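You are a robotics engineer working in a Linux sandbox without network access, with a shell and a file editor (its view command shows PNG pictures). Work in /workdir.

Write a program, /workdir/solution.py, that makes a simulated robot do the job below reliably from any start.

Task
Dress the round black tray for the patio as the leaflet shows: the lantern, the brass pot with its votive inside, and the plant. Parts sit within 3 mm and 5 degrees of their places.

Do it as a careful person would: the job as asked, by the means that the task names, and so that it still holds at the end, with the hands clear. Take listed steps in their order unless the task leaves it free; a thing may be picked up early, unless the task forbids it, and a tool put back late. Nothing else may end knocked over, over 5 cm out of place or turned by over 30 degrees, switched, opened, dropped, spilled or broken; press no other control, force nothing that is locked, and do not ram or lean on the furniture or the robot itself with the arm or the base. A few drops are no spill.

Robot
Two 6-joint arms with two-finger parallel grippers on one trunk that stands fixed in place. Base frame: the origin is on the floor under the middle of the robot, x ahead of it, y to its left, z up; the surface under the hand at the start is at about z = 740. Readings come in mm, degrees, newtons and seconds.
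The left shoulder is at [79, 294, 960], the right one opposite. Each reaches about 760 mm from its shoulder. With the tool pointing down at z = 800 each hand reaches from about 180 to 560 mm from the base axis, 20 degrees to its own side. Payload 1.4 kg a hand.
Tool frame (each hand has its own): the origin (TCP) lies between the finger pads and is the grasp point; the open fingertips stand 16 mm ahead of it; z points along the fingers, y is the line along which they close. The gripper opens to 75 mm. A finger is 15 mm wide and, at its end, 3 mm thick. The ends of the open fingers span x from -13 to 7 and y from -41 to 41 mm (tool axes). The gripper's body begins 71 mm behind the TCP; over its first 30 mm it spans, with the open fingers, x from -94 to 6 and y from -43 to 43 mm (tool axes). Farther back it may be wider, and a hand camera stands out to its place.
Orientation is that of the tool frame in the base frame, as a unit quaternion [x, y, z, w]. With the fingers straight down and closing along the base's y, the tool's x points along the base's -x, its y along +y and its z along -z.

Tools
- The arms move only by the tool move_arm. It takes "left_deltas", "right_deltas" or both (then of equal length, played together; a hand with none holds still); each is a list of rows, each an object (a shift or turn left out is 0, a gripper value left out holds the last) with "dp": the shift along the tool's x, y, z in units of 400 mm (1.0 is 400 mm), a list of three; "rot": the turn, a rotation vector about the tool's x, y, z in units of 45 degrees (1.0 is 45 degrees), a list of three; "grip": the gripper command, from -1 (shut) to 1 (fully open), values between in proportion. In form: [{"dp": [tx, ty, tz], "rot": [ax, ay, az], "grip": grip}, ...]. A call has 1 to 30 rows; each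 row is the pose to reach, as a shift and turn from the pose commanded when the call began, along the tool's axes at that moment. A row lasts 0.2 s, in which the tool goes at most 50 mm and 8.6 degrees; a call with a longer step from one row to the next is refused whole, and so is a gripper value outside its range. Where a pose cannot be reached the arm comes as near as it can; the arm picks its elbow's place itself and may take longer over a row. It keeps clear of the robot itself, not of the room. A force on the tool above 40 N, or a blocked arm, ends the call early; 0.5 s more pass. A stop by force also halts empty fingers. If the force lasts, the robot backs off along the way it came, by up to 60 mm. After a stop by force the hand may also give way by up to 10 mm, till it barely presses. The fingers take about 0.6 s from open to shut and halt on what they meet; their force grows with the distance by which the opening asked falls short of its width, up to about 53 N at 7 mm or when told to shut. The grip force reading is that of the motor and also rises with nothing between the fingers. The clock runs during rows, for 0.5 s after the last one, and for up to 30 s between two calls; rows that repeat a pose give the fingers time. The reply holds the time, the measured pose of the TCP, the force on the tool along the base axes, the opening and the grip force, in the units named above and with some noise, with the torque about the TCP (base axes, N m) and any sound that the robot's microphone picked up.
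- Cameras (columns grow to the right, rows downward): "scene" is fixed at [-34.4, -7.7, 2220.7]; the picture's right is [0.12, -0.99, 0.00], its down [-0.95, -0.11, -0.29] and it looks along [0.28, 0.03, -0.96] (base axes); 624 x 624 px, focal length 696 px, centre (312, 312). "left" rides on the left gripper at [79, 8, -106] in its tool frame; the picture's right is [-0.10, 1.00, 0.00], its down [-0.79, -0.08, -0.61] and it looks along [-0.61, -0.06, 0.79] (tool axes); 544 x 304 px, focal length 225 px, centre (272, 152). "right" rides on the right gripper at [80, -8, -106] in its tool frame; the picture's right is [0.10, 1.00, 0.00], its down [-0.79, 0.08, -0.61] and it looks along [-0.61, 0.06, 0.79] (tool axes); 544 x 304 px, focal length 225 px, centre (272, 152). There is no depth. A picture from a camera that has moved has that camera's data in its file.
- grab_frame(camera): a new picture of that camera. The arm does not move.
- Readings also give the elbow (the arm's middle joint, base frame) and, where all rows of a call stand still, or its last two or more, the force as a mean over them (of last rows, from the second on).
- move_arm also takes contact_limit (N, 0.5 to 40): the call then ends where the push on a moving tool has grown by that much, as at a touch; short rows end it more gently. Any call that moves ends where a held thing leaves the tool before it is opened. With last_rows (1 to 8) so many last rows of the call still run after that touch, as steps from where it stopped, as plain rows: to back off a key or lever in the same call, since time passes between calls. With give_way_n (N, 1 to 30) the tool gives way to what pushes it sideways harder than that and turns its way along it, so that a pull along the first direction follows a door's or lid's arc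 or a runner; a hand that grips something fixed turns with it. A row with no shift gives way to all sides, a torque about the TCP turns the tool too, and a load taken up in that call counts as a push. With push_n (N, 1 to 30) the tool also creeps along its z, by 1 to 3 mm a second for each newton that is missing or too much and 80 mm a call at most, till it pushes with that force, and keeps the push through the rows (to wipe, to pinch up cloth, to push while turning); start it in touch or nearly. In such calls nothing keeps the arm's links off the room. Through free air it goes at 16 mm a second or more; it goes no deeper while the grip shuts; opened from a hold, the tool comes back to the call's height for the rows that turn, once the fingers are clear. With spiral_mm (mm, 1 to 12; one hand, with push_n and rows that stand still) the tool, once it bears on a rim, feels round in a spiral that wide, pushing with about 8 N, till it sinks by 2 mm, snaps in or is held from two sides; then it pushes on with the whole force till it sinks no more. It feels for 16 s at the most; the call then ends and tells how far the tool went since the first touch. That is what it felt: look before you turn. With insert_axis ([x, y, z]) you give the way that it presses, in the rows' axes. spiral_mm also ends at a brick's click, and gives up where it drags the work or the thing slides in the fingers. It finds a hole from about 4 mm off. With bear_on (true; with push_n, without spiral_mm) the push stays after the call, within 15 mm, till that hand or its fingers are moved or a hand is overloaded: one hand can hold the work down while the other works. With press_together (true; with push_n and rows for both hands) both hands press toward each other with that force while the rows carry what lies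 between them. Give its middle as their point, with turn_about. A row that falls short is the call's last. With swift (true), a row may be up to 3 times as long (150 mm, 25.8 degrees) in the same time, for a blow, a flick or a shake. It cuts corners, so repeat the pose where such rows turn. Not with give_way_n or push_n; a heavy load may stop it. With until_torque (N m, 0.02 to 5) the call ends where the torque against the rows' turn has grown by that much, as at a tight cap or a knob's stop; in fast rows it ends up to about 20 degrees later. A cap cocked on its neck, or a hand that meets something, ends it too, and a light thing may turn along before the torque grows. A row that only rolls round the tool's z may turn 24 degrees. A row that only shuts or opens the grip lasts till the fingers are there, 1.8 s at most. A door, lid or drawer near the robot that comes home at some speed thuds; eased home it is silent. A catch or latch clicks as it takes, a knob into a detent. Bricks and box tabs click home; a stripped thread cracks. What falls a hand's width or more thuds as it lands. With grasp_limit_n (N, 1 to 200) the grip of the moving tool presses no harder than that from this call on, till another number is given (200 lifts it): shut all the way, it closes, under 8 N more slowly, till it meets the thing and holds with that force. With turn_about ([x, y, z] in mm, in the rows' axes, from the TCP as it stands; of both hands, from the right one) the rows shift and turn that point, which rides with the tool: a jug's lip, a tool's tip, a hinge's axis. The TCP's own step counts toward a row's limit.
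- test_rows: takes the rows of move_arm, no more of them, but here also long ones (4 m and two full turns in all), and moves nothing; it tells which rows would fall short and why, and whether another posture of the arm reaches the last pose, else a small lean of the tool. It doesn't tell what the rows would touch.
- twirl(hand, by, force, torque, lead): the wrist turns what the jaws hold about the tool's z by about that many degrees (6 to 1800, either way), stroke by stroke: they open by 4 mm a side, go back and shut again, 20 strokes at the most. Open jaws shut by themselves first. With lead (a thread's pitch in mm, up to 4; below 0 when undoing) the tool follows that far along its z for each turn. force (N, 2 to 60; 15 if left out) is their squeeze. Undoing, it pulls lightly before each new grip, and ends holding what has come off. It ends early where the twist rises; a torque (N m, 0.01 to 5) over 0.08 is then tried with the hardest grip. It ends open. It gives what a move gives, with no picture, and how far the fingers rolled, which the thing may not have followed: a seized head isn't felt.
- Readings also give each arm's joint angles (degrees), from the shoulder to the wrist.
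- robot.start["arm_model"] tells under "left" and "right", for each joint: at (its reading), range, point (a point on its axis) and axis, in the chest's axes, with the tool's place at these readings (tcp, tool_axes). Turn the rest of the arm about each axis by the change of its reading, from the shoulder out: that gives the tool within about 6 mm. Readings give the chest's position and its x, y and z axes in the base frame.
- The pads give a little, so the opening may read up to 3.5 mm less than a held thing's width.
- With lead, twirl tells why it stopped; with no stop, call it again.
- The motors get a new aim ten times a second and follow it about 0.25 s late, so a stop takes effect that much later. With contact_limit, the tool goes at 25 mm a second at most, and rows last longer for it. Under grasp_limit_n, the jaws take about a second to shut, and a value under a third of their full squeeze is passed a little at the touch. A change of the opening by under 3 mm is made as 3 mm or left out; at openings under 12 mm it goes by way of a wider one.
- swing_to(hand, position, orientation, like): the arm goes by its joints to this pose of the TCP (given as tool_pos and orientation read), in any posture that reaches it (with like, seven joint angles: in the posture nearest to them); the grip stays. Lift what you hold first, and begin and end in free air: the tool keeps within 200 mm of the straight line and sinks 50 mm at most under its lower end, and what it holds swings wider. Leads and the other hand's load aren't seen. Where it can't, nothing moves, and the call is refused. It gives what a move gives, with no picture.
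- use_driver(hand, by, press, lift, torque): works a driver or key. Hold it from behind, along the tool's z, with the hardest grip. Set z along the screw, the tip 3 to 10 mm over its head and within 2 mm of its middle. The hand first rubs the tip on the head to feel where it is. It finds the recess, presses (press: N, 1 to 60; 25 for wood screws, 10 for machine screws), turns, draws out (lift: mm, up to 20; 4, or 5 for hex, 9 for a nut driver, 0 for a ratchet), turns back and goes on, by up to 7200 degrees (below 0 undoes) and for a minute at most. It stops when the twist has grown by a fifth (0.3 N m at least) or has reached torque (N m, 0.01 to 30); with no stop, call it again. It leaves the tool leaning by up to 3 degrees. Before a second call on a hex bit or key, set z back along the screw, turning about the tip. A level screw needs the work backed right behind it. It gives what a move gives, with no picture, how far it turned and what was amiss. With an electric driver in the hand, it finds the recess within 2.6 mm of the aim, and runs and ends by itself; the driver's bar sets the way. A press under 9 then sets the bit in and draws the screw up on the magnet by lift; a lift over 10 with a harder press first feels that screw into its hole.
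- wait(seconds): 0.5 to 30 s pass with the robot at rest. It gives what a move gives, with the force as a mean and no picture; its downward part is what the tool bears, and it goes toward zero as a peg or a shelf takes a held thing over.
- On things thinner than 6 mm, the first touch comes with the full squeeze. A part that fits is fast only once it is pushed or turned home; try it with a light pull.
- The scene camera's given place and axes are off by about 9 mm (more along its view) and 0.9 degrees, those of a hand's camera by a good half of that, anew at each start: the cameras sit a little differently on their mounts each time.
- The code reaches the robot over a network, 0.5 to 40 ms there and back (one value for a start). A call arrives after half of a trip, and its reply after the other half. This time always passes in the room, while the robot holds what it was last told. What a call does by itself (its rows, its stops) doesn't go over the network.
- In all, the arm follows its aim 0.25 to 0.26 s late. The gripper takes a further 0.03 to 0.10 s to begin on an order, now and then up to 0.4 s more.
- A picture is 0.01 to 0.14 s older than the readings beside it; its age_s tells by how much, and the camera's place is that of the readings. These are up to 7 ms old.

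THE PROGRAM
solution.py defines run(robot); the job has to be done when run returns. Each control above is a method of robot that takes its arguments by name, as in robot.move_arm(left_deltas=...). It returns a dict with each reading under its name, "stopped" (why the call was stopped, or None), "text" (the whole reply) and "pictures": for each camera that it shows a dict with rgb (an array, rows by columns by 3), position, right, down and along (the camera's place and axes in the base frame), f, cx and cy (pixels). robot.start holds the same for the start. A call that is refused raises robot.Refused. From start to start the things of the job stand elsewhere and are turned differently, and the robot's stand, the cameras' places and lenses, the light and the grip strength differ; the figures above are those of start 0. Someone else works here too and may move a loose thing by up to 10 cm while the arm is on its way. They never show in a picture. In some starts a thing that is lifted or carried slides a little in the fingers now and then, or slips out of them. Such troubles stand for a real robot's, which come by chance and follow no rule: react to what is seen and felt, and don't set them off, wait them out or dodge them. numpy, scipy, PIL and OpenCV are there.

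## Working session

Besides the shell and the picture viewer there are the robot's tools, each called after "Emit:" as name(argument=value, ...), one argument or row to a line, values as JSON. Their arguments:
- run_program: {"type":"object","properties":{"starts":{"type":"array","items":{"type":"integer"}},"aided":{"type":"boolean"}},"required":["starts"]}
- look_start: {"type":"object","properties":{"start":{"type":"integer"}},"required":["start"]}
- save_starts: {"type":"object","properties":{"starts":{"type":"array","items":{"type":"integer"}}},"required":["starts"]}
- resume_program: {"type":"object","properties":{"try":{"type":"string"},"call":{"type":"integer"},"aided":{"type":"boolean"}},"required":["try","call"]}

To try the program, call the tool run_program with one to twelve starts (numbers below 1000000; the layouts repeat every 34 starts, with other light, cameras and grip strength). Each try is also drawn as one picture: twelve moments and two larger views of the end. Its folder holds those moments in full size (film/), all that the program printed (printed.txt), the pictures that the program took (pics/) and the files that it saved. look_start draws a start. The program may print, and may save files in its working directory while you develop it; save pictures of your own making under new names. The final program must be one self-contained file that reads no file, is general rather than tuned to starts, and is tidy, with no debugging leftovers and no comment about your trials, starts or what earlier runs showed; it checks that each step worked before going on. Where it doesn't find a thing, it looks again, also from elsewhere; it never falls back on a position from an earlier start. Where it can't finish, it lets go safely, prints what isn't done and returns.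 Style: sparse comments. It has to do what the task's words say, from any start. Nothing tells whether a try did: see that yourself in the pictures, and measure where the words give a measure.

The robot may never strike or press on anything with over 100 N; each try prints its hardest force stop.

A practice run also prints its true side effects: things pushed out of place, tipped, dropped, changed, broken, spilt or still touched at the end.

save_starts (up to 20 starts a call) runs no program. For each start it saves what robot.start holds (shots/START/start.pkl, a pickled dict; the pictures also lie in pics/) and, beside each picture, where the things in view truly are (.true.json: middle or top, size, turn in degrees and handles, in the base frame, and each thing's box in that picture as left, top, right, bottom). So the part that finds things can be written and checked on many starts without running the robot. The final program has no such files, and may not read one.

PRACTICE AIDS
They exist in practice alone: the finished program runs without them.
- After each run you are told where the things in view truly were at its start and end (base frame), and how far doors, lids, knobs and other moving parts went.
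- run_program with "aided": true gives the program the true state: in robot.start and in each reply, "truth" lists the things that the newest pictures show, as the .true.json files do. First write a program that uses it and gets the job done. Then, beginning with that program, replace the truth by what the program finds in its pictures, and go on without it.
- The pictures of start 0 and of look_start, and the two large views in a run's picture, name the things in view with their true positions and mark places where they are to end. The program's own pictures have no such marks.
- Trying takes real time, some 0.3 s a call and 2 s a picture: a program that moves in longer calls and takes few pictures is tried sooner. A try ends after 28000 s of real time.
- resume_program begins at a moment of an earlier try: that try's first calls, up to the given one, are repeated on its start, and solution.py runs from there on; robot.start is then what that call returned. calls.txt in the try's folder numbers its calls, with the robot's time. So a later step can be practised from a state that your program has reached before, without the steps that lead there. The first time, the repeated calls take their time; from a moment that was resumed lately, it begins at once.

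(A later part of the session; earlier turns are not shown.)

```bash
cd /workdir && cat src/g_hands.py src/h_sprigs.py
```

```text
# ---------------------------------------------------------------- handling

AROUND = spin(Z, np.arange(0, 360, 10) * RAD)


class Hold:
    """A way to hold a thing: tool poses in its frame, each with a cost, to be turned about its axis."""

    def __init__(self, grasps, width, depth, newtons, least=None, spare=26):
        self.grasps, self.width, self.depth, self.newtons = grasps, width, depth, newtons
        self.least, self.opening = least or max(width - 6, 1), min(width + spare, OPEN)


def upright_hold(wall, width, tips, top, newtons):
    """By a wall of this radius, or with 0 across the middle, from the height of the tips up to the top."""
    grasps = []
    for pitch, side in itertools.product(np.array([-35, -25, -15, 0, 8, 16, 24, 32, 40, 48]) * RAD, (1, -1) if wall else (0,)):
        T = spin(Y, np.pi - pitch)
        pad = carry(T, subdivide(FINGER[:7] * [1, 0, 1], 1))
        lift = tips - pad[:, Z].min()
        inside = pad[pad[:, Z] + lift < top, X]
        middle = (inside.min() + inside.max()) / 2 if wall else carry(T, np.array([[-1., 0, 7]]))[0, X]
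        across = side * (wall - np.ptp(inside) ** 2 / 16 / wall) if wall else 0
        grasps.append((shift(-middle, across, lift) @ T, ((pitch - 13 * RAD) / (30 * RAD)) ** 2))
    return Hold(grasps, width, top - tips, newtons)


def slanted(height, slant, deep=6):
    """A grasp across the axis, with the fingers at this angle to it."""
    return shift(z=height) @ spin(Y, np.pi - slant * RAD) @ shift(1, 0, -deep)


def lying_hold(height, width, newtons):
    slants = 42, 48, 54, 62, 75, 90, 110, 126, 135
    return Hold([(slanted(height, side * slant, 7), 0) for slant in slants for side in (1, -1)], width, 30, newtons, spare=22)


HOLDS = {'planter': upright_hold(53.7, 5.2, 80.5, 97, 200), 'pot': upright_hold(50.5, 4, 38, 61.5, 200),
         'sleeve': upright_hold(51.1, 5.8, 124, 149.5, 200), 'lantern base': upright_hold(0, 56.4, 10.5, 27.5, 35),
         'votive': upright_hold(0, 40, 21, 43.5, 20), 'candle': upright_hold(0, 46, 52, 90, 25),
         'pot lid': upright_hold(0, 16, 29, 44.5, 35), 'lantern lid': upright_hold(0, 22, 27.5, 42.5, 35),
         'sprig': Hold([(slanted(70 + slant / 3, slant), (slant - 48) / 16) for slant in (48, 55, 62, 69, 76)], 37, 34, 8, 27, 27)}
BY_LEAVES = Hold([(slanted(height + 6 * (slant < 50), side * slant), abs(slant - 90) / 40 + abs(height - 100) / 4)
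                  for height in (100, 112) for slant in (90, 70, 110, 56, 130, 48, 42, 37, 141) for side in (1, -1)], 37, 34, 8, 27, 27)
BY_STEM = Hold([(slanted(max(height - less, 9), side * slant, 8), 1 + abs(slant - 90) / 40 + less / 15) for less in (0, 18, 37)
                for height, slant in ((32, 90), (42, 108), (22, 72), (46, 122), (14, 55), (46, 134), (12, 45), (46, 145), (10, 36), (46, 157))
                if less < height for side in (1, -1)], 7, 16, 15, 2, 22)
ASKEW = Hold([(slanted(height, side * slant, deep) @ spin(Z, skew * RAD), 12 + abs(skew) / 15 + deep / 3)
              for height, slant, deep in ((112, 80, 3), (112, 62, 3), (112, 50, 3), (115, 38, 3), (121, 34, 8), (121, 44, 8))
              for side in (1, -1) for skew in range(-50, 51, 20)], 37, 30, 8, 22, 38)
TURNING = {'sprig': (BY_LEAVES, BY_STEM, ASKEW), 'votive': [lying_hold(24, 40, 20)], 'candle': [lying_hold(50, 46, 25)]}


class Seat:
    """Where a part belongs: on its host, so far down inside a rim, and to be brought in from so high.

    root: the seat on the tray that it stands over.
    """

    def __init__(self, host, offset, depth=0., clear=0., root=None, leeway=1.):
        self.host, self.offset, self.depth, self.hover = host, np.array(offset), depth, max(clear + 14, depth + 32)
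        self.root, self.leeway = root or self, leeway + .3 * bool(depth)

    def spot(self):
        return self.host.spot() + (self.host.pose()[:3, :3] @ self.offset if self.host.name == 'planter' else self.offset)

    def target(self):
        """The spot to aim at: within its play, toward where the plan has it."""
        off = (self.root.spot() - self.spot()) * [1, 1, 0]
        return self.spot() + off / max(1.4, norm(off))

    def miss(self, thing):
        """How far a thing is beside and above its seat."""
        off = thing.spot() - self.spot()
        dbg('over', thing.name, off, thing.tilt() / RAD)
        return norm(off[:2]), off[Z]


class Hands(Planner):
    """Picking parts up and setting them down."""

    def __init__(self, robot):
        super().__init__(robot)
        self.seats, self.placed = {}, {}

    def stack(self, seat):
        """The parts that have been placed over the same spot of the tray, from the bottom up."""
        return [thing for thing, its in self.placed.items() if its.root is seat.root]

    def sighted(self, view, thing, least=.5):
        fit = view.fits.get(thing)
        if thing in self.sprigs and (not fit or fit.count < 28):
            return self.leafy(view, thing)
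        return bool(fit and fit.match > least)

    @staticmethod
    def backed(tools, way, up=UP):
        """Tool poses drawn back this far, as near to a direction as the plane of the fingers allows."""
        across = tools[..., :3, 1]
        return pose(tools[..., :3, :3], tools[..., :3, 3] + way * unit(up - across * (across @ up)[..., None]))

    @staticmethod
    def way_in(thing):
        """The direction that the fingers come from: along the axis of a thing that is held by its wall."""
        return UP if thing.name in TURNING else thing.pose()[:3, 2]

    def headroom(self, thing):
        """How far a part has to rise to come out of its seat, if it is in there."""
        seat = self.seats.get(thing.name)
        return seat.hover if seat and seat.depth and seat.host.T is not None and norm(thing.spot() - seat.spot()) < 30 else 0

    def stand_cost(self, arm, tools, rise, opening, thing, up=UP, extra=0., limit=None):
        """How awkward it is to come down to each of these tool poses. After setbacks, chance has a say.

        With a limit, only the best pose is sought, and only if it costs less than that.
        """
        q = arm.solve(self.backed(tools, np.array([0, rise / 2, rise])[:, None, None], up))
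        least = np.where(within(q, 2 * RAD).all(0) & (tools[:, Z, Z] < .1), self.strain(q[0]) + .3 * self.strain(q[2]), np.inf)
        least += extra + .7 * min(self.setbacks, 3) * (self.random.random(len(least)) + self.random.random())
        order, cost = np.argsort(least)[:np.isfinite(least).sum()], np.full(len(least), np.inf)
        order = order[(carry(tools[order], hand_dots(opening))[..., Z] - HAND_RADII).min(1) > TABLE]
        for k in np.split(order, range(40, len(order), 40)) if len(order) else ():
            if limit is not None and least[k[0]] + .2 > min(limit, cost.min()):
                break
            room = self.clearance(arm, q[:, k], opening, [thing], TABLE, True).min(0)
            cost[k] = least[k] + np.where(room > 1.5, np.maximum(1 - room / 20, 0) ** 2 * 5, np.inf)
        return cost

    def take_cost(self, arm, thing, hold, grasp, limit=None):
        rise = max(hold.depth + 25, self.headroom(thing))
        return self.stand_cost(arm, thing.pose() @ AROUND @ grasp, rise, hold.opening, thing, self.way_in(thing), limit=limit)

    def seat_cost(self, arm, thing, seat, grasp):
        hold = HOLDS[thing.name]
        tools = shift(*seat.spot() + [0, 0, 10 * (thing.name == 'sprig')]) @ AROUND @ grasp
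        return tools, self.stand_cost(arm, tools, max(seat.hover, hold.depth + 12), hold.width + 10, thing)

    def choose(self, thing, seat, arms):
        """The cost, arm and grasp of the best way to take a thing that also suits its seat, if it has one."""
        hold, options = HOLDS[thing.name], [(np.inf, None, None)]
        for arm, (grasp, dislike) in itertools.product(arms, hold.grasps):
            cost = self.take_cost(arm, thing, hold, grasp) + dislike
            if seat and np.isfinite(cost).any():
                leaving = self.seat_cost(arm, thing, seat, grasp)[1]
                cost += 1.5 * (np.tile(leaving.reshape(4, -1).min(0), 4) if thing is self.planter else leaving.min())
            options.append((cost.min(), arm, AROUND[cost.argmin()] @ grasp))
        cost, arm, grasp = min(options, key=lambda option: option[0])
        dbg('choose', thing.name, arm and arm.name, cost, 'pitch', arm and np.arccos(-grasp[2, 2]) / RAD)
        return cost, arm, grasp

    def way_out(self, arm):
        """The shift that takes the gripped thing off its place: straight up, unless something hangs over it."""
        if arm.held not in self.sprigs or arm.held.tilt() < 45 * RAD:
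            return UP * (45 if arm.held in self.sprigs else max(self.headroom(arm.held), 24))
        ways = np.vstack([[0, 0, 30], circle(75, 8, np.arange(0, 360, 20) * RAD)])
        q = np.nan_to_num([arm.solve(shift(*share * ways.T) @ arm.tool()) for share in (.3, .6, 1)])
        room = np.where(within(q).all(0), self.clearance(arm, q, floor=TABLE - 30), -99)
        return ways[0 if room[-1, 0] > 8 else np.argmax(np.minimum(room, 25).mean(0) + room.min(0))]

    def take(self, arm, thing, hold, grasp):
        """Grips a thing and lifts it, making sure at each stage that it is still there."""
        start, up = thing.pose(), self.way_in(thing)

        def confirm(least):
            if not self.sighted(self.look(arm, thing), thing, least - .03 * self.setbacks) or norm(thing.spot() - start[:3, 3]) > 20:
                thing.missed += 1
                raise Trouble(f'the {thing.name} is not where it was')

        self.park(self.other(arm))
        self.go(arm, arm.solve(self.backed(start @ grasp, hold.depth + 25, up)), hold.opening)
        arm.hold = hold
        for way in (hold.depth + 4, 0):
            confirm(.45)
            arm.glide(self.backed(thing.pose() @ grasp, way, up), 3.)
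        thing.shaded = True
        for allowed in 4, 6, 12 if hold is ASKEW else 7:
            confirm(.35)
            dbg('at grasp', gap(arm.tool(), thing.pose() @ grasp) / sigmas(1, 1))
            if norm(gap(arm.tool(), thing.pose() @ grasp)[:3]) < allowed:
                break
            arm.glide(thing.pose() @ grasp, touching=True)
        else:
            raise Trouble(f'the fingers are not around the {thing.name}')
        arm.grip(0, hold.newtons)
        dbg('gripped', thing.name, arm.width)
        tool = arm.tool()
        skew = np.cross(tool[:3, 1], thing.T[:3, 2]) * (tool[:3, 1] @ thing.T[:3, 2]) * (hold is ASKEW)
        thing.nudge(lever(thing.spot() - tool[:3, 3]) @ np.r_[0, 0, 0, skew])
        thing.loosen((2, 2, .7), np.array([1.5, 1.5, 3]) + abs(skew) / RAD / 3, tool[:3, 3])
        self.look(arm, thing)
        if not arm.grips():
            raise Trouble(f'the {thing.name} is not in the fingers')
        thing.hand_to(arm)
        arm.glide(shift(*self.way_out(arm)) @ arm.tool(), 3., touching=True)
        self.check_load(arm, .6, 2)
        dbg('lifted', thing.name, arm.width, gap(thing.T, inverse(grasp)) / sigmas(1, 1))

    def check_load(self, arm, mm, degrees, *others, eye=None):
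        """Looks how the held thing lies in the fingers now."""
        thing = arm.held
        thing.loosen((mm, mm, mm + .5), degrees)
        self.look(eye or arm, *others, thing)
        if not arm.grips() or thing.missed > 1:
            raise Trouble(f'the {thing.name} has slipped')
        for other in others:
            if other.missed > 1:
                raise Trouble(f'the {other.name} is not where it was')

    def aim(self, arm, tool, spot):
        """The tool pose near this one in which the held thing stands upright on a spot."""
        now = tool @ arm.held.T
        R = turn(np.cross(now[:3, 2], [0, 0, 1])) @ now[:3, :3]
        if arm.held is self.planter:
            R = turn([0, 0, -wrap(np.arctan2(R[1, 0], R[0, 0]), np.pi / 2)]) @ R
        return pose(R, spot) @ inverse(arm.held.T)

    def approach(self, arm, seat):
        """The best tool pose for setting the held thing down."""
        tools, cost = self.seat_cost(arm, arm.held, seat, inverse(arm.held.T))
        cost += .1 * np.nan_to_num(abs(arm.solve(tools) - arm.q)[:, 5])
        if arm.held is self.planter and seat.leeway < 5:
            cost[np.arange(len(cost)) % 9 > 0] = np.inf
        if not np.isfinite(cost).any():
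            raise Trouble(f'the {arm.held.name} cannot be brought to its place')
        return tools[cost.argmin()]

    def second_opinion(self, arm, seat):
        """Has the other hand look at the held part from the side."""
        watcher = self.other(arm)
        try:
            self.view_from(watcher, arm.held.spot() + [0, 0, 5], 190 + arm.held.shape.height / 2, 55, row=80, through=[arm.held])
        except Trouble:
            return
        self.check_load(arm, 1.5, 2, seat.host, eye=watcher)
        seat.miss(arm.held)  # dbg
        self.park(watcher)

    def lower(self, arm, seat):
        """Brings the held part down on its seat, again and again until it sits right."""
        thing, tool = arm.held, self.approach(arm, seat)

        def move(height):
            above = thing.spot()[Z] - seat.spot()[Z]
            touching = min(height, above) < seat.depth + 1.5
            if touching and height > max(above, seat.depth):
                arm.glide(shift(z=height + 3 - above) @ arm.tool(), touching=True)
            arm.glide(self.aim(arm, tool, seat.target() + [0, 0, height]), touching=height < seat.depth + 1.5)
            for other in self.stack(seat) if touching else ():
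                other.loosen((.8, .8, 0))
            self.check_load(arm, .2, .5, seat.host)
            seat.miss(thing)  # dbg
            off = thing.spot() - seat.target()
            return norm(off[:2]), off[Z]

        self.go(arm, arm.solve(shift(z=seat.hover) @ tool))
        self.check_load(arm, .3, .7, seat.host)
        for attempt in range(6):
            if seat.depth and attempt in (1, 3):
                move(seat.hover)
                self.second_opinion(arm, seat)
            if attempt == 0 or seat.depth:
                move(seat.depth + 16)
            for more in (0, .3, .6, .9) if seat.depth else (1.5, 3):
                if move(seat.depth + 6)[0] < 1 + more:
                    break
            if seat.depth > 12 and move(seat.depth - 6)[1] > seat.depth - 2.5:
                continue
            beside, above = move(-1.5)
            if above > 1.5 and beside < seat.leeway:
                beside, above = move(-3)
            if beside < seat.leeway + .12 * attempt and above < 3 and thing.tilt() < 3 * RAD:
                return
        raise Trouble(f'the {thing.name} does not go into its place')

    def let_go(self, arm):
        """Opens the fingers and draws them clear."""
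        thing, hold = arm.held, arm.hold
        if thing:
            thing.hand_to(None)
        arm.grip(min(hold.width + 13, OPEN) if thing else hold.opening)
        if thing:
            thing.loosen(1.5, 1.5)
        arm.hold = None
        arm.glide(self.backed(arm.tool(), hold.depth + 12, self.way_in(thing) if thing else UP), 4.)

    def sink(self, arm):
        """Lowers the held thing straight down, as far as there is room."""
        tools = shift(z=-np.arange(0, 240, 1.5)) @ arm.tool()
        q = arm.solve(tools)
        free = within(q, -RAD) & (self.clearance(arm, np.nan_to_num(q)) > -1)
        arm.glide(tools[max(free.argmin() - 1, 0)], touching=True)

    def set_aside(self, arm, avoid=None):
        """Stands the held part on a free stretch of the table. False if the arm cannot."""
        x, y = grid(np.arange(-60, 260, 40.), arm.side * np.arange(230, 480, 40.))
        spots = self.tray.spot() + np.c_[x, y, 0 * x]
        room = np.min([shape.distance(carry(inverse(T), spots + [0, 0, 10])) for shape, T in self.solids([arm.held])], 0) - arm.held.shape.radius
        worth = np.minimum(room, 70) - .05 * norm(spots - arm.held.spot(), axis=1)
        if avoid:
            worth += .3 * np.minimum(norm(spots - avoid.spot(), axis=1), 300)
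        for k in np.argsort(-worth):
            seat = Seat(self.tray, spots[k] - self.tray.spot(), leeway=10)
            if room[k] > 12 and self.seat_cost(arm, arm.held, seat, inverse(arm.held.T))[1].min() < 9:
                tool = self.approach(arm, seat)
                self.go(arm, arm.solve(self.aim(arm, tool, spots[k] + [0, 0, 25])))
                self.check_load(arm, .5, 1)
                arm.glide(self.aim(arm, tool, spots[k] - [0, 0, 2]), touching=True)
                thing = arm.held
                self.let_go(arm)
                self.rest(thing, self.tray, seat.spot, 100.)
                self.look(arm, thing)
                return True
        return False

    def beds(self, arm, thing):
        """Free places on the table to lay a thing, those from which it is easily set upright first, and their costs."""
        x, y, heading = grid(np.arange(-120, 200, 40.), arm.side * np.arange(210, 460, 40.), np.arange(0, 360, 20) * RAD)
        beds = shift(*(self.tray.spot() + np.c_[x, y, 0 * x]).T) @ spin(Z, heading) @ thing.shape.on_side
        skin = carry(beds, thing.shape.skin)
        room = np.min([shape.distance(carry(inverse(T), skin)).min(1) for shape, T in self.solids([thing])], 0)
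        beds, room = beds[room > 15], room[room > 15]
        grasps = HOLDS['sprig'].grasps[1:2] if thing in self.sprigs else TURNING.get(thing.name, [HOLDS[thing.name]])[0].grasps[2:4]
        cost = np.min([self.stand_cost(arm, beds @ grasp, 60, OPEN, thing) for grasp, _ in grasps], 0)
        cost = np.minimum(cost, 10) + 3 * np.maximum(1 - room / 50, 0)
        return beds[np.argsort(cost)], np.sort(cost)

    def laying(self, arm, thing, hold, grasp, beds, costs, limit):
        """The cost and tool pose of the best way to lay a thing down with this grasp, or to let it go just over the table."""
        tools = (beds[:, None] @ AROUND[::2] @ grasp).reshape(-1, 4, 4)
        extra = costs.repeat(len(AROUND) // 2) + 4 * tools[:, Z, Y] ** 2
        for lift in 0, 10:
            cost = self.stand_cost(arm, shift(z=lift) @ tools, hold.depth + 20, hold.width + 14, thing, extra=extra + lift / 3, limit=limit)
            if np.isfinite(cost).any():
                return cost.min(), shift(z=lift) @ tools[cost.argmin()]
        return np.inf, None

    def rearrangement(self, arm, thing):
        """The cost, hold and grasp of the best way to stand a part up, or to lay a thing out better, or at least nearer."""
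        beds, costs = self.beds(arm, thing)
        upright = shift(*self.tray.spot() + [-20, 300 * arm.side, 0]) @ AROUND
        best = np.inf, None, None
        for hold in TURNING.get(thing.name, [HOLDS[thing.name]]):
            for grasp, dislike in hold.grasps:
                taking = self.take_cost(arm, thing, hold, grasp, best[0] - dislike) + dislike
                left = best[0] - taking.min() if np.isfinite(taking).any() else 0
                if left > 0:
                    putting = min(self.laying(arm, thing, hold, grasp, beds[:60], costs[:60], min(left, 12))[0], 12)
                    if thing not in self.sprigs:
                        putting = min(putting + 8, self.stand_cost(arm, upright @ grasp, 40, hold.opening, thing).min())
                    if putting < left:
                        best = taking.min() + putting, hold, AROUND[taking.argmin()] @ grasp
        return best

    def lay_down(self, arm):
        """Lays the held thing on a free stretch of the table."""
        thing, grasp = arm.held, inverse(arm.held.T)
        grasp = spin(Z, -np.arctan2(-grasp[X, Y], grasp[Y, Y])) @ grasp
        beds, costs = self.beds(arm, thing)
        cost, tool = self.laying(arm, thing, arm.hold, grasp, beds[:400], costs[:400], np.inf)
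        if tool is None:
            raise Trouble(f'there is no free place for the {thing.name}')
        self.go(arm, arm.solve(shift(z=25) @ tool))
        self.check_load(arm, 1, 2)
        self.sink(arm)
        self.let_go(arm)
        thing.loosen((8, 8, 3), (2, 2, 3))
        self.look(arm, thing)

    def put_down(self, arm, avoid=None):
        if arm.held not in self.sprigs and self.set_aside(arm, avoid):
            return
        if arm.held.name not in TURNING:
            raise Trouble(f'there is no free place for the {arm.held.name}')
        self.lay_down(arm)



# ---------------------------------------------------------------- sprigs

SPRIG_DEPTH = 34.


class Gardener(Hands):
    """Sprigs are planted with a slanted grip on their leaves, while the other hand watches."""

    def holes(self):
        """The planter's holes as seats, the farthest first."""
        seats = [Seat(self.planter, hole - [0, 0, SPRIG_DEPTH], SPRIG_DEPTH, SPRIG_DEPTH + 22) for hole in HOLES]
        return sorted(seats, key=lambda seat: -seat.spot() @ [2, 1, 0])

    def lookouts(self, arm, tool, mouth):
        """Readings for the other arm to watch a hole from, from two sides if there is room."""
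        watcher, now = self.other(arm), arm.q
        probes = mouth + np.array([[0, 0, 2], [0, 0, 14], [0, 0, 30]])
        arm.q = arm.solve(self.aim(arm, tool, mouth + [0, 0, 3]))
        posts = [list(itertools.islice(self.viewpoints(watcher, probes, 175, 48, bearing * RAD, row=70), 4)) for bearing in (60, 200, 135)]
        arm.q = now
        return [some for some in posts if some]

    def plant(self, arm, seat):
        """Sets the held sprig into a hole. It is let go only once it has gone well in."""
        sprig, watcher, tool = arm.held, self.other(arm), self.approach(arm, seat)

        def move(height, aside=0.):
            above = sprig.spot()[Z] - seat.spot()[Z] - SPRIG_DEPTH
            touching = min(height, above) < 2
            if touching and height > max(above, 0):
                arm.glide(shift(z=height + 2 - above) @ arm.tool(), touching=True)
            arm.glide(self.aim(arm, tool, seat.spot() + aside + [0, 0, SPRIG_DEPTH + height]), touching=height < 2)
            if touching:
                self.planter.loosen((.2, .2, 0), (0, 0, .2))
            self.check_load(arm, .15, .7 + touching, self.planter, eye=watcher)
            beside, above = seat.miss(sprig)
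            return beside, above - SPRIG_DEPTH

        def enters(depth):
            beside, above = move(-depth)
            return beside < 2.5 and above < 4 - depth

        def take_bearings(mm, degrees):
            self.check_load(arm, mm, degrees, self.planter)
            seen = 0
            for some in posts:
                try:
                    self.go_to_any(watcher, some)
                except Trouble:
                    continue
                self.check_load(arm, 0, 0, self.planter, eye=watcher)
                seat.miss(sprig)  # dbg
                seen += 1
            if not seen:
                raise Trouble('the hole cannot be watched')
            posts.reverse()

        aside = 7 * unit((seat.spot() - self.planter.spot()) * [1, 1, 0])
        posts = self.lookouts(arm, tool, seat.spot() + [0, 0, SPRIG_DEPTH])
        self.go(arm, arm.solve(self.aim(arm, tool, seat.spot() + aside + [0, 0, SPRIG_DEPTH + 32])))
        take_bearings(1, 3)
        move(16, aside)
        for attempt in range(6):
            if attempt > 1:
                move(24)
                take_bearings(1.5, 4)
            move(10)
            for more in (0, .2, .4, .6):
                if move(6)[0] < 1 + more:
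                    break
            if enters(9) and enters(21):
                break
        else:
            raise Trouble('the sprig does not go into its hole')
        sprig.hand_to(None)
        arm.grip(50)
        arm.hold = None
        sprig.put(shift(*seat.spot()), sigmas((1, 1, 3), 3))
        arm.glide(arm.tool() @ shift(z=-45), 4.)
        view = self.look(watcher, self.planter, sprig)
        self.park(watcher)
        return view
```

```bash
cd /workdir && cat src/c_arm.py dev/full.py; cat acc.py; cat lg.sh
```

```text
# ---------------------------------------------------------------- arms

MOUNTS = {'left': (-28.441, -31.367, 91.766), 'right': (-30.581, -27.72, 81.083)}
ZERO, WOBBLE, LASH, FLEX, FOOT, LENS = (slice(6 * k, 6 * k + 6) for k in range(6))
WOBBLE_SIZE = np.array([.06, .06, .07, .12, .12, .1]) * RAD
STIFFNESS = np.array([80., 80, 80, 10, 10, 10])
FINGER_CUTS = ((16, -4.5, 6, 2.5), (9, -10, 7.5, 3), (1, -17, 8, 3.8), (-8, -23, 9, 5), (-17, -29, 9.5, 6.3),
               (-28, -36, 10.5, 10), (-40, -48, 11.5, 14), (-52, -68, 12.5, 18), (-62, -94, 14, 18))
FINGER_DOTS = np.array([(x, y, z) for z, back, front, thick in FINGER_CUTS
                        for x in np.linspace(back, front, int((front - back) / 22) + 2) for y in (0, thick)])
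BODY_BALLS = np.array([(x, y, -76, 15) for x in (-76, -44, -8) for y in (-30, 0, 30)]
                      + [(-44, 0, z, 33) for z in (-100, -130, -160, -185)] + [(-80, 0, -100, 16)]
                      + [(x, 0, -118, 10) for x in (5, 25, 45, 62)] + [(85, 0, -115, 26)], float)
HAND_RADII = np.r_[BODY_BALLS[:, 3], np.zeros(2 * len(FINGER_DOTS))]


def hand_dots(opening):
    finger = FINGER_DOTS + [0, opening / 2, 0]
    return np.vstack([BODY_BALLS[:, :3], finger, finger * [1, -1, 1]])


class Friction:
    """Learns how far each joint's command has to lead the joint."""

    def __init__(self):
        self.x = np.r_[np.zeros(6), .33, .45, .3, 1, 1, 1, 0, -.03, -.04, 0, -.5, 0, 0, .125, .16, .35, .1, 0, 0]
        self.P = np.diag(np.r_[[.12] * 6, .08, [.15] * 5, 0, .02, .02, .2, .3, 0, 0, .025, .025, .2, .2, 0, 0] ** 2)

    @staticmethod
    def terms(way, torque, per_kg):
        diagonal = [np.eye(6) * v[..., None] for v in (1 + 0 * way, way, torque, way * abs(torque))]
        return np.concatenate(diagonal + [-(per_kg / STIFFNESS / RAD)[..., None]], -1)

    def expect_load(self, kg):
        self.x[-1] = kg
        self.P[-1] = self.P[:, -1] = 0
        self.P[-1, -1] = (kg / 4) ** 2

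    def learn(self, terms, lead, travel):
        self.P[:6, :6] += np.diag(np.full(6, .02 ** 2 + .07 ** 2 * min(travel, 1)))
        noise = .17 ** 2 + (lead - terms @ self.x) ** 2 / 6
        gain = self.P @ terms.T @ np.linalg.inv(terms @ self.P @ terms.T + np.diag(noise))
        self.x += gain @ (lead - terms @ self.x)
        self.P -= gain @ terms @ self.P


class Arm:
    """One arm: where it truly is, and moves that make up for its friction."""

    def __init__(self, job, name):
        self.job, self.name, self.side = job, name, 1 if name == 'left' else -1
        self.shoulder = np.array([60., 300. * self.side, 960.])
        self.error = np.zeros(36)
        self.error[LASH] = np.array([-.17, -.07, -.03, -.07, -.09, -.08]) * RAD
        self.error[FLEX] = np.array([0, .07, .05, .7, 1., 0]) * RAD
        self.error[FOOT] = sigmas((9, 0, -3), (0, -1, 0))
        self.index = job.belief.add(self, np.r_[
            np.array([.8, .8, .8, 2.5, 1.5, 1.5]) * RAD, WOBBLE_SIZE, np.full(6, .05 * RAD),
            np.array([0, .06, .08, .3, .4, 0]) * RAD, sigmas((7, 2, 3), (.4, .6, 0)), sigmas((4.5, 3, 6), .45)])
        start = job.robot.start
        self.q = self.command = self.reading(start)
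        self.width, self.opening = start[name + '_width'], OPEN
        camera = np.r_[start['pictures'][name]['position'], 1]
        self.mount = pose(turn(np.array(MOUNTS[name]) * RAD), (inverse(chain(self.shoulder, self.q)[0]) @ camera)[:3])
        self.lash = np.zeros(6)
        self.friction = Friction()
        self.held = self.hold = None
        self.hand_looks = 0

    def nudge(self, step):
        self.error += step

    def reading(self, reply):
        a, s = reply[self.name + '_joint angles'], -self.side
        q = np.array([s * a[0], a[1], a[3], a[4], s * (90 - a[5]), s * a[6]]) * RAD
        T, points, axes = chain(self.shoulder, q)
        J = np.cross(axes, T[:3, 3] - points).T
        return q + J.T @ np.linalg.solve(J @ J.T + 30 ** 2 * 20 * np.eye(3), reply[self.name + '_tool_pos'] - T[:3, 3])

    def torques(self, q):
        T, points, axes = chain(self.shoulder, q)
        spot = self.held.T @ [0, 0, self.held.shape.height / 2, 1] if self.held else np.array([0, 0, 0, 1.])
        per_kg = load_lever(points, axes, (T @ spot)[..., :3])
        return own_weight(points, axes) + (self.held.shape.kg if self.held else 0) * per_kg, per_kg

    def slack(self, q, lash):
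        e = self.error
        return e[ZERO] + e[WOBBLE] + e[LASH] * lash + e[FLEX] * self.torques(q)[0]

    def footing(self):
        return nudged(shift(*self.shoulder), self.error[FOOT]) @ shift(*-self.shoulder)

    def links(self, q, lash=0.):
        T, points, axes = chain(self.shoulder, q + self.slack(q, lash))
        foot = self.footing()
        return foot @ T, carry(foot, points), axes @ foot[:3, :3].T

    def balls(self, q, opening):
        """Centres and radii of balls that cover the links and the hand, and the tool's pose."""
        T, points, axes = self.links(q)
        links = [points[..., k, :] * (1 - f) + points[..., k + 1, :] * f
                 for k, steps in ((1, (.45, .7)), (2, (0, .2, .4, .6, .8)), (3, (0,))) for f in steps]
        links.append(points[..., 4, :] + 55 * axes[..., 4, :])
        radii = np.r_[np.full(len(links) - 1, 46.), 38, HAND_RADII]
        return np.concatenate([np.stack(links, -2), carry(T, hand_dots(opening))], -2), radii, T

    def tool(self):
        return self.links(self.q, self.lash)[0]

    def lens(self):
        return nudged(self.mount, self.error[LENS])

    def camera(self):
        return self.tool() @ self.lens()

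    def solve(self, T, lash=0.):
        """The readings at which the tool truly has these poses."""
        bent = joints_for(self.shoulder, inverse(self.footing()) @ T)
        return bent - self.slack(bent - self.slack(bent, lash), lash)

    def jacobian(self, spot, with_lens=False):
        """How a spot that rides on the tool, or on the camera, depends on all estimates."""
        T, points, axes = self.links(self.q, self.lash)
        joints = np.c_[np.cross(axes, spot - points), axes].T
        lens = lever(spot - (T @ self.lens())[:3, 3]) @ both(T) * with_lens
        J = np.zeros((6, len(self.job.belief.P)))
        J[:, self.index] = np.hstack([joints, joints, joints * self.lash, joints * self.torques(self.q)[0],
                                      lever(spot - points[0]), lens])
        return J

    def moved(self, q, via=()):
        """Follows the play in the joints to a new reading, and lets the local calibration fade."""
        for step in np.diff([self.q, *via, q], axis=0):
            self.lash = np.clip(self.lash + step / (.2 * RAD), -1, 1)
        keep = np.exp(-norm(q - self.q) / (35 * RAD))
        P, index = self.job.belief.P, self.index[WOBBLE]
        P[index] *= keep
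        P[:, index] *= keep
        self.job.belief.loosen(index, WOBBLE_SIZE * np.sqrt(1 - keep ** 2))
        self.error[WOBBLE] *= keep
        self.q = q

    def send(self, commands, opening=None, **limits):
        """Plays joint commands, one to a row. False if the robot cut them short."""
        if opening is not None:
            self.opening = opening
        commands = np.clip(commands, LOW - 2.2 * RAD, HIGH + 2.2 * RAD)
        for first in range(0, len(commands), 30):
            part = commands[first:first + 30]
            steps = inverse(chain(self.shoulder, self.command)[0]) @ chain(self.shoulder, part)[0]
            turns = Rotation.from_matrix(steps[:, :3, :3]).as_rotvec() / (45 * RAD)
            rows = [{'dp': (T[:3, 3] / 400).tolist(), 'rot': w.tolist(), 'grip': 2 * self.opening / OPEN - 1}
                    for T, w in zip(steps, turns)]
            try:
                self.reply = self.job.robot.move_arm(**{self.name + '_deltas': rows}, **limits)
            except self.job.robot.Refused as refusal:
                raise Trouble(f'a move of the {self.name} arm was refused') from refusal
            self.command, self.width = part[-1], self.reply[self.name + '_width']
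            short = any('out of reach' in key for key in self.reply)
            if short or self.reply['stopped']:
                dbg('CUT', self.name, self.reply['stopped'], [k for k in self.reply if 'reach' in k])
                for arm in self.job.arms if self.reply['stopped'] else [self]:
                    arm.command = arm.reading(self.reply)
                return False
        return True

    def play(self, path, opening=None, touching=False, hold=1):
        """Follows joint readings, one to a row, with the commands leading by the friction."""
        path = np.vstack([self.q, path])
        steps = np.diff(path, axis=0)
        way = np.sign(steps) * (abs(steps).sum(0) > .08 * RAD)
        way = np.vstack([way[:1], way])
        for k in range(1, len(way)):
            way[k] = np.where(abs(steps[k - 1]) > .003 * RAD, way[k], way[k - 1])
        commands = path + Friction.terms(way, *self.torques(path)) @ self.friction.x * RAD
        rows = [self.command]
        for u in commands:
            size = gap(*chain(self.shoulder, np.array([u, rows[-1]]))[0])
            n = int(max(norm(size[:3]) / 46, norm(size[3:]) / (8 * RAD))) + 1
            rows.extend(np.linspace(rows[-1], u, n + 1)[1:])
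        done = self.send(rows[1:] + rows[-1:] * hold, opening)
        q = self.reading(self.reply)
        run = np.where(np.logical_and.accumulate((way[1:] == way[-1])[::-1])[::-1], steps, 0).sum(0)
        ran = way[-1] * (run + q - path[-1]) > .15 * RAD
        self.moved(q, [q - run - q + path[-1]] if done and len(steps) > 1 and (abs(run - steps.sum(0)) > .1 * RAD).any() else ())
        if not done:
            raise Trouble(f'the {self.name} arm was stopped')
        if not touching:
            terms = Friction.terms(way[-1], *self.torques(q))
            self.friction.learn(terms[ran], (self.command - q)[ran] / RAD, norm(path[-1] - path[0]))
        dbg('play', self.name[0], len(rows), 'q', q / RAD, 'err', (q - path[-1]) / RAD, 'way', way[-1].astype(int), level=2)

    def travel(self, legs, speed=40., opening=None, touching=False):
        """Runs along legs of closely spaced joint readings, easing in and out of each."""
        path = []
        for leg in legs:
            T = chain(self.shoulder, leg)[0]
            length = np.maximum(norm(np.diff(T[:, :3, 3], axis=0), axis=1), norm(np.diff(leg, axis=0), axis=1) * 330)
            way = np.r_[0, np.cumsum(length + 1e-9)]
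            pace = np.minimum(np.arange(int(way[-1] / speed) + 3) + 1, 3.)
            f = np.cumsum(np.minimum(pace, pace[::-1]))
            path.append(np.column_stack([np.interp(f / f[-1] * way[-1], way, joint) for joint in leg.T]))
        self.play(np.vstack(path), opening, touching)

    def glide(self, goal, speed=2.5, touching=False):
        """A slow straight move that ends as exactly at a tool pose as the joints allow."""
        start, end = self.tool(), self.solve(goal, self.lash)
        end = self.solve(goal, np.clip(self.lash + (end - self.q) / (.2 * RAD), -1, 1))
        step = gap(goal, start)
        f = np.linspace(0, 1, int(np.clip(max(norm(step[:3]), 200 * norm(step[3:])) / speed, 3, 26)) + 1)[:, None]
        path = self.solve(nudged(start, f * step))
        if not np.isfinite(path).all() or not within(end, -2 * RAD):
            raise Trouble(f'the {self.name} arm cannot reach that far')
        self.play((path + (1 - f) * (self.q - path[0]) + f * (end - path[-1]))[1:], touching=touching)

    def grips(self):
        return self.hold.least < self.width < self.hold.width + 9

    def grip(self, opening, newtons=200):
        """Sets the fingers, with the joints relaxed to the middle of their friction."""
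        rest = self.q + Friction.terms(np.zeros(6), *self.torques(self.q)) @ self.friction.x * RAD
        done = self.send(np.linspace(self.command, rest, 3)[[1, 2, 2, 2, 2, 2]], opening, grasp_limit_n=newtons)
        for _ in range(8 * (opening == 0)):
            before = self.width
            done = done and self.send(np.array([rest] * 3))
            if before - self.width < .4:
                break
        self.moved(self.reading(self.reply))
        if not done:
            raise Trouble(f'the {self.name} hand was stopped')
import sys; sys.path.insert(0,'/workdir/dev')
import prog as P, harness as H
def run(robot):
    H.harness(robot,P,P.run)
# final accuracy of aided runs: truth vs plan, and estimate vs truth
import sys,glob,pickle;sys.path.insert(0,'/workdir/dev')
import numpy as np,prog as P,harness as H
plan={'planter':-85,'pot':155,'lantern base':35,'votive':155,'candle':35,'sleeve':35,'pot lid':155,'lantern lid':35}
E=[];TT=[]
for d in sorted(sum((glob.glob(f'runs/{a}*') for a in sys.argv[1:]),[])):
    try: p=H.Past(d[5:])
    except Exception: continue
    last={}
    for n,k,r in p.log:
        for t in r.get('truth') or []:
            last[t['name']]=t
    job=pickle.loads(p.snaps[max(p.snaps)])[0]
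    tray=np.array(last['round tray']['centre'][:2]);s='';row=[];tr=[]
    for n,a in plan.items():
        t=[v for k,v in last.items() if k.endswith(n)][0];th=job.parts[n]
        if th not in job.placed: row.append([np.nan]*2);tr.append([np.nan]*2);s+='      -      ';continue
        true=np.array(t['centre'][:2])-tray;est=(th.spot()-job.tray.spot())[:2]
        e=true-P.circle(85,0,np.array(a*P.RAD))[:2];row.append(est-true);tr.append(e)
        s+=' %4.1f(%4.1f)  '%(np.hypot(*e),np.hypot(*(est-P.circle(85,0,np.array(a*P.RAD))[:2])))
    E.append(row);TT.append(tr);print(d[5:],s)
E=np.array(E);TT=np.array(TT);np.set_printoptions(precision=2,suppress=True,linewidth=150)
print(list(plan));print('est-true mean\n',np.nanmean(E,0).T);print('sd\n',np.nanstd(E,0).T);print('true-plan mean\n',np.nanmean(TT,0).T);print('sd\n',np.nanstd(TT,0).T)
#!/bin/bash
# lg.sh run [pattern] [width] [from] [to]
grep -v "^    \[" $(ls -d runs/$1* | head -1)/log.txt | awk -F'[][]' -v a=${4:-0} -v b=${5:-99999} '($2+0>=a && $2+0<=b) || $0 !~ /^\[/' | grep -E "${2:-gripped|placed|TROUBLE|moved|CUT|Error|END|no way|rearr}" | cut -c1-${3:-190}
```

```bash
cd /workdir && cat src/f_plan.py
```

```text
# ---------------------------------------------------------------- planning

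POST = Shape([(0, 0), (52, 0), (52, 125), (0, 125)])
GUARD = Shape([(-156, 0), (156, 0), (156, 63), (-156, 63)], depth=850)
LOW_ZONE = Shape([(-150, 0), (170, 0), (170, 38), (-150, 38)], depth=500)
TALL_ZONE = Shape([(0, 0), (300, 0), (300, 300), (0, 300)], depth=500)
WALL = Shape([(0, 0), (60, 0), (60, 600), (0, 600)], depth=2000)
PARKED = np.array([72, -5, 95, 80, 0, 0]) * RAD


class Planner(Scene):
    """Collision-free moves and places to look from."""

    def solids(self, ignore=()):
        """The things, the robot's own stand, the wall and the neighbours' stretches of the table."""
        if self.tray.T is None:
            return self.bodies(ignore) + [TRUNK]
        low = 800 + 4 * min(self.setbacks, 4)
        zones = (LOW_ZONE, 0, low), (LOW_ZONE, 0, -low), (TALL_ZONE, 190, 920), (TALL_ZONE, 190, -920), (WALL, 440, 0)
        return self.bodies(ignore) + [TRUNK] + [(zone, shift(*self.tray.spot() + [x, y, 0])) for zone, x, y in zones]

    def clearance(self, arm, q, opening=None, ignore=(), floor=TABLE, alone=False):
        """The least distance to anything, for each row of joint readings. alone: as if it had no load and no partner."""
        centres, radii, T = arm.balls(q, arm.width if opening is None else opening)
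        big = radii >= 15
        as_read = carry(shift(z=-797) @ chain(arm.shoulder, q)[0], hand_dots(OPEN))
        guard = 4 * (GUARD.distance(as_read) - np.maximum(radii[9:], 6.5) - 6).min(-1)
        if arm.held and not alone:
            skin = carry(T @ arm.held.T, arm.held.shape.skin)
            centres, radii = np.concatenate([centres, skin], -2), np.r_[radii, np.zeros(skin.shape[-2])]
            big = np.r_[big, np.arange(skin.shape[-2]) % 9 == 0]
        room = (centres[..., Z] - radii).min(-1) - floor
        room = np.where(room > 0, room * (1 + 2 * alone), room)
        for shape, there in self.solids([arm.held, *ignore]):
            room = np.minimum(room, (shape.distance(carry(inverse(there), centres)) - radii).min(-1) + shape.give)
        post = POST.distance(centres[..., 8:, :] - arm.shoulder + [0, 0, 70]) - radii[8:]
        own = norm(centres[..., 8:, :][..., big[8:], None, :] - centres[..., None, :4, :], axis=-1) - radii[8:][big[8:], None] - 38
        room = np.min([room, guard, post.min(-1), own.min((-1, -2))], 0)
        if alone:
            return room
        theirs, sizes, _ = self.other(arm).balls(self.other(arm).q, self.other(arm).width)
        keep = (sizes >= 15) | (np.arange(len(sizes)) % 6 == 0)
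        few = big | (np.arange(len(radii)) % 6 == 0)
        apart = norm(centres[..., few, None, :] - theirs[keep], axis=-1) - radii[few, None] - sizes[keep] - 20
        return np.minimum(room, apart.min((-1, -2)))

    @staticmethod
    def leg(arm, a, b):
        """Joint readings from a to b: straight and without tipping the hand, if the arm can."""
        ends = arm.links(np.array([a, b]))[0]
        f = np.linspace(0, 1, int(max(norm(ends[1, :3, 3] - ends[0, :3, 3]) / 14, abs(b - a).max() / (4 * RAD))) + 3)[:, None]
        plain = a + f * (b - a)
        R = arm.links(plain)[0][:, :3, :3]
        up = (R @ unit(ends[0, 2, :3] * (1 - f) + ends[1, 2, :3] * f)[..., None])[..., 0]
        level = arm.solve(pose(turn(np.cross(up, [0, 0, 1])) @ R, ends[0, :3, 3] * (1 - f) + ends[1, :3, 3] * f))
        level[[0, -1]] = a, b
        smooth = within(level[1:-1], -RAD).all() and abs(np.diff(level, axis=0)).max() < 12 * RAD
        return level if smooth else plain

    @staticmethod
    def raised(arm, q, height):
        """Readings that put the tool this much higher, as straight above as the arm can."""
        T = arm.links(q)[0]
        inward = unit((arm.shoulder - T[:3, 3]) * [1, 1, 0])
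        for back in (0, 15, 40):
            higher = arm.solve(shift(*inward * back + [0, 0, height]) @ T)
            if within(higher):
                return higher
        return np.clip(q - [0, height / 450, 0, 0, 0, 0], LOW, HIGH)

    def route(self, arm, goal, opening=None, margin=14.):
        """The shortest low way to these readings that keeps clear, as a list of legs."""
        ends = np.array([arm.q, goal])
        spots = arm.links(ends)[0][:, :3, 3]
        floor = TABLE + 14
        at_ends = self.clearance(arm, ends, opening, floor=floor)
        checked = {}

        def free(a, b):
            key = a.tobytes() + b.tobytes()
            if key not in checked:
                leg = self.leg(arm, a, b)
                T = arm.links(leg)[0]
                needed = margin
                for k in (0, 1):
                    away = np.maximum(norm(T[:, :3, 3] - spots[k], axis=1), 100 * abs(leg - ends[k]).max(1))
                    aside = norm(T[:, :2, 3] - spots[k, :2], axis=1) + 60 * abs(leg - ends[k])[:, [0, 4, 5]].max(1)
                    needed = np.minimum(needed, at_ends[k] - 2 + .08 * away + .3 * aside)
                checked[key] = leg if (self.clearance(arm, leg, opening, floor=floor) >= needed).all() else None
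            return checked[key]

        def attempt(stops):
            stops = [q for k, q in enumerate(stops) if k == 0 or abs(q - stops[k - 1]).max() > 1e-4]
            legs = []
            for a, b in zip(stops, stops[1:]):
                legs.append(free(a, b))
                if legs[-1] is None:
                    return None
            return legs

        top = spots[:, Z].max()
        heights = [(0, 0)] + sorted({tuple(np.maximum(z - spots[:, Z], 0)) for z in np.r_[
            spots[:, Z].min() + np.arange(15, top - spots[:, Z].min(), 25), top + np.array([0, 15, 30, 50, 75, 105, 140, 190])]})
        stages = [[self.raised(arm, q, h) if h > 1 else q for q, h in zip(ends, pair)] for pair in heights]
        for a, b in stages:
            legs = attempt([arm.q, a, b, goal])
            if legs is not None:
                return legs
        random = np.random.default_rng(0)
        starts = [a for a, _ in stages if attempt([arm.q, a]) is not None]
        stops = [b for _, b in stages if attempt([b, goal]) is not None]
        for k in range(260):
            a, b = starts[random.integers(len(starts))], stops[random.integers(len(stops))]
            f = random.uniform()
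            via = a + f * (b - a) + random.normal(size=6) * (6 + k / 8) * RAD
            if within(via) and (not arm.held or arm.links(via)[0][2, :3] @ arm.tool()[2, :3] > .9 - k / 600):
                legs = attempt([arm.q, a, via, b, goal])
                if legs is not None:
                    return legs
        if margin > 5:
            return self.route(arm, goal, opening, 5.)
        raise Trouble(f'no free way for the {arm.name} arm')

    def go(self, arm, goal, opening=None):
        """Moves to these readings, and sets the empty fingers on the way."""
        legs = self.route(arm, goal, None if opening is None else max(opening, arm.width))
        dbg('go', arm.name, len(legs), arm.links(goal)[0][:3, 3], goal / RAD, level=2)
        if legs:
            arm.travel(legs, 26. if arm.held else 42., opening)
        elif opening is not None:
            arm.grip(opening)

    def park(self, arm, insist=True):
        """Swings an arm out to its side, if need be after the other one."""
        goal = PARKED * [arm.side, 1, 1, 1, 1, 1]
        try:
            if abs(goal - arm.q).max() > 3 * RAD:
                self.go(arm, goal, None if arm.held else OPEN)
        except Trouble:
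            if not insist or self.other(arm).hold:
                raise
            self.park(self.other(arm), False)
            self.park(arm, False)

    @staticmethod
    def strain(q):
        """A cost for postures near the joints' limits or with the arm stretched out."""
        spare = np.minimum(q - LOW, HIGH - q)
        spare[..., 2] = np.minimum(spare[..., 2], q[..., 2] - STRETCHED)
        return (np.maximum(1 - spare / (22 * RAD), 0) ** 2).sum(-1) + .15 * (q[..., 4:] ** 2).sum(-1)

    def viewpoints(self, arm, probes, distance, slant=15., bearing=None, twist=None, row=62, lowest=0., through=()):
        """Readings at which these points show well above the fingers, at about this distance and slant; best first."""
        spot = probes.mean(0)
        home = np.arctan2(*(arm.shoulder - spot)[1::-1])
        d, tilt, around, roll = grid(distance * np.array([.85, 1, 1.2, 1.5]), np.arange(0, 80, 9) * RAD,
                                     np.arange(0, 360, 20) * RAD, np.array([0, -30, 30, -60, 60, -90, 90, -125, 125, 180]) * RAD)
        aimed = shift(*spot) @ spin(Z, home + around + np.pi) @ spin(Y, np.pi - tilt) @ shift(z=-d) @ spin(Z, roll + np.pi / 2)
        tools = aimed @ spin(X, np.arctan2(row - CENTRE[1], FOCAL)) @ inverse(arm.lens())
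        q = arm.solve(tools)
        cost = abs(tilt / RAD - slant) / 14 + 3.5 * abs(np.log(d / distance)) + self.strain(q) + .4 * norm(q - arm.q, axis=1)
        if bearing is not None:
            cost += 3 * np.sin(tilt) * abs(wrap(home + around - bearing))
        if twist is not None:
            cost += 3 * abs(q[:, 5] - twist)
        order = np.argsort(cost)
        order = order[within(q[order], 2 * RAD) & (tools[order, Z, 3] > lowest)]
        centres, radii, _ = self.other(arm).balls(self.other(arm).q, self.other(arm).width)
        for first in range(0, len(order), 60):
            batch = order[first:first + 60]
            for k in batch[self.clearance(arm, q[batch], OPEN) > 18]:
                eye = aimed[k, :3, 3]
                ray = np.linspace(probes, eye, 25).reshape(-1, 3)
                if (norm(ray[:, None] - centres, axis=2) > radii + 6).all() and not any(
                        shape.hides(carry(inverse(T), probes), (inverse(T) @ np.r_[eye, 1])[:3], 12., 1.).any() for shape, T in self.bodies(through)):
                    yield q[k]

    def view_from(self, arm, spot, distance, slant=15., **wishes):
        """Moves the camera to where it sees a spot."""
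        self.go_to_any(arm, self.viewpoints(arm, spot + circle(18, 0, np.arange(4) * np.pi / 2), distance, slant, **wishes))

    def go_to_any(self, arm, goals):
        for goal in itertools.islice(goals, 6):
            try:
                return self.go(arm, goal, None if arm.held else OPEN)
            except Trouble as trouble:
                dbg('no way', trouble)
        raise Trouble(f'the {arm.name} camera finds no place to look from')
```

```bash
cd /workdir && ./lg.sh 025_start107 "choose|TROUBLE|gripped|lifted|placed" 170 290 345; echo; ./lg.sh 025_start109 "choose|TROUBLE|gripped|lifted|placed" 170 165 200; echo;  ./lg.sh 025_start114 "choose|TROUBLE|gripped|lifted|placed|over|UNST" 150 255 335
```

```text
[297] gripped sleeve 5.2
[300] lifted sleeve 5.2 [-2.53  1.21  1.51  0.54 -0.1   1.75]
[313] placed sleeve [('lantern base', np.float64(1.0)), ('candle', np.float64(0.3)), ('sleeve', np.float64(0.4))]
[317] choose pot lid right 0.08 pitch 16.0
[317] choose pot lid right 0.08 pitch 16.0
[325] gripped pot lid 16.7
[328] lifted pot lid 16.7 [ 1.1  -0.52 -0.71  0.28 -2.17 -0.04]
[328] TROUBLE the pot lid cannot be brought to its place
[336] choose pot lid right 0.58 pitch 16.0
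[336] choose pot lid right 0.61 pitch 16.0
[344] gripped pot lid 16.7

[167] placed lantern base [('lantern base', np.float64(0.5))]
[169] choose votive left 5.6 pitch 32.0
[169] choose votive left 5.6 pitch 32.0
[181] gripped votive 39.3
[184] lifted votive 39.3 [-6.48  0.13 -0.02 -4.1  -0.22 -5.88]
[184] TROUBLE the votive cannot be brought to its place
[192] choose votive left 5.27 pitch 24.0
[192] choose votive left 4.97 pitch 24.0
[200] gripped votive 39.0

[258] choose pot lid left 0.45 pitch 32.0
[258] choose pot lid left 0.45 pitch 32.0
[268] gripped pot lid 16.7
[271] lifted pot lid 16.7 [ 0.17  0.74  0.08 -0.76 -0.39  0.59]
[276] over pot lid [-0.7  -0.52 23.05] 0.31
[278] over pot lid [ 0.41 -0.63 12.51] 0.3
[280] over pot lid [ 3.08 -1.57  2.11] 1.95
[283] over pot lid [-0.54  0.19 38.66] 0.17
[286] over pot lid [-1.21  0.61 35.23] 0.96
[290] over pot lid [-0.53 -0.27 23.41] 1.25
[292] over pot lid [-1.44  0.22 12.6 ] 1.76
[294] over pot lid [ 1.98 -0.85  2.84] 1.34
[297] over pot lid [-0.91  0.64 22.19] 0.19
[299] over pot lid [-0.73  0.43 12.53] 0.07
[301] over pot lid [ 1.37 -0.43  1.42] 0.19
[304] over pot lid [-0.43  0.39 38.91] 0.05
[307] over pot lid [-1.24  0.7  35.45] 1.02
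[311] over pot lid [-0.18 -0.13 24.79] 2.72
[313] over pot lid [-0.7  -0.17 12.64] 0.22
[315] over pot lid [ 1.45 -0.81  1.58] 1.26
[318] over pot lid [-0.97  0.81 21.49] 0.58
[320] over pot lid [-0.15  0.75 13.01] 0.11
[322] over pot lid [ 1.97 -0.26  2.6 ] 1.96
[325] over pot lid [-0.35 -0.28 23.18] 0.2
[327] over pot lid [-1.07 -0.24 12.38] 0.16
[329] over pot lid [ 1.04 -0.98  1.44] 0.16
[329] TROUBLE the pot lid does not go into its place
```

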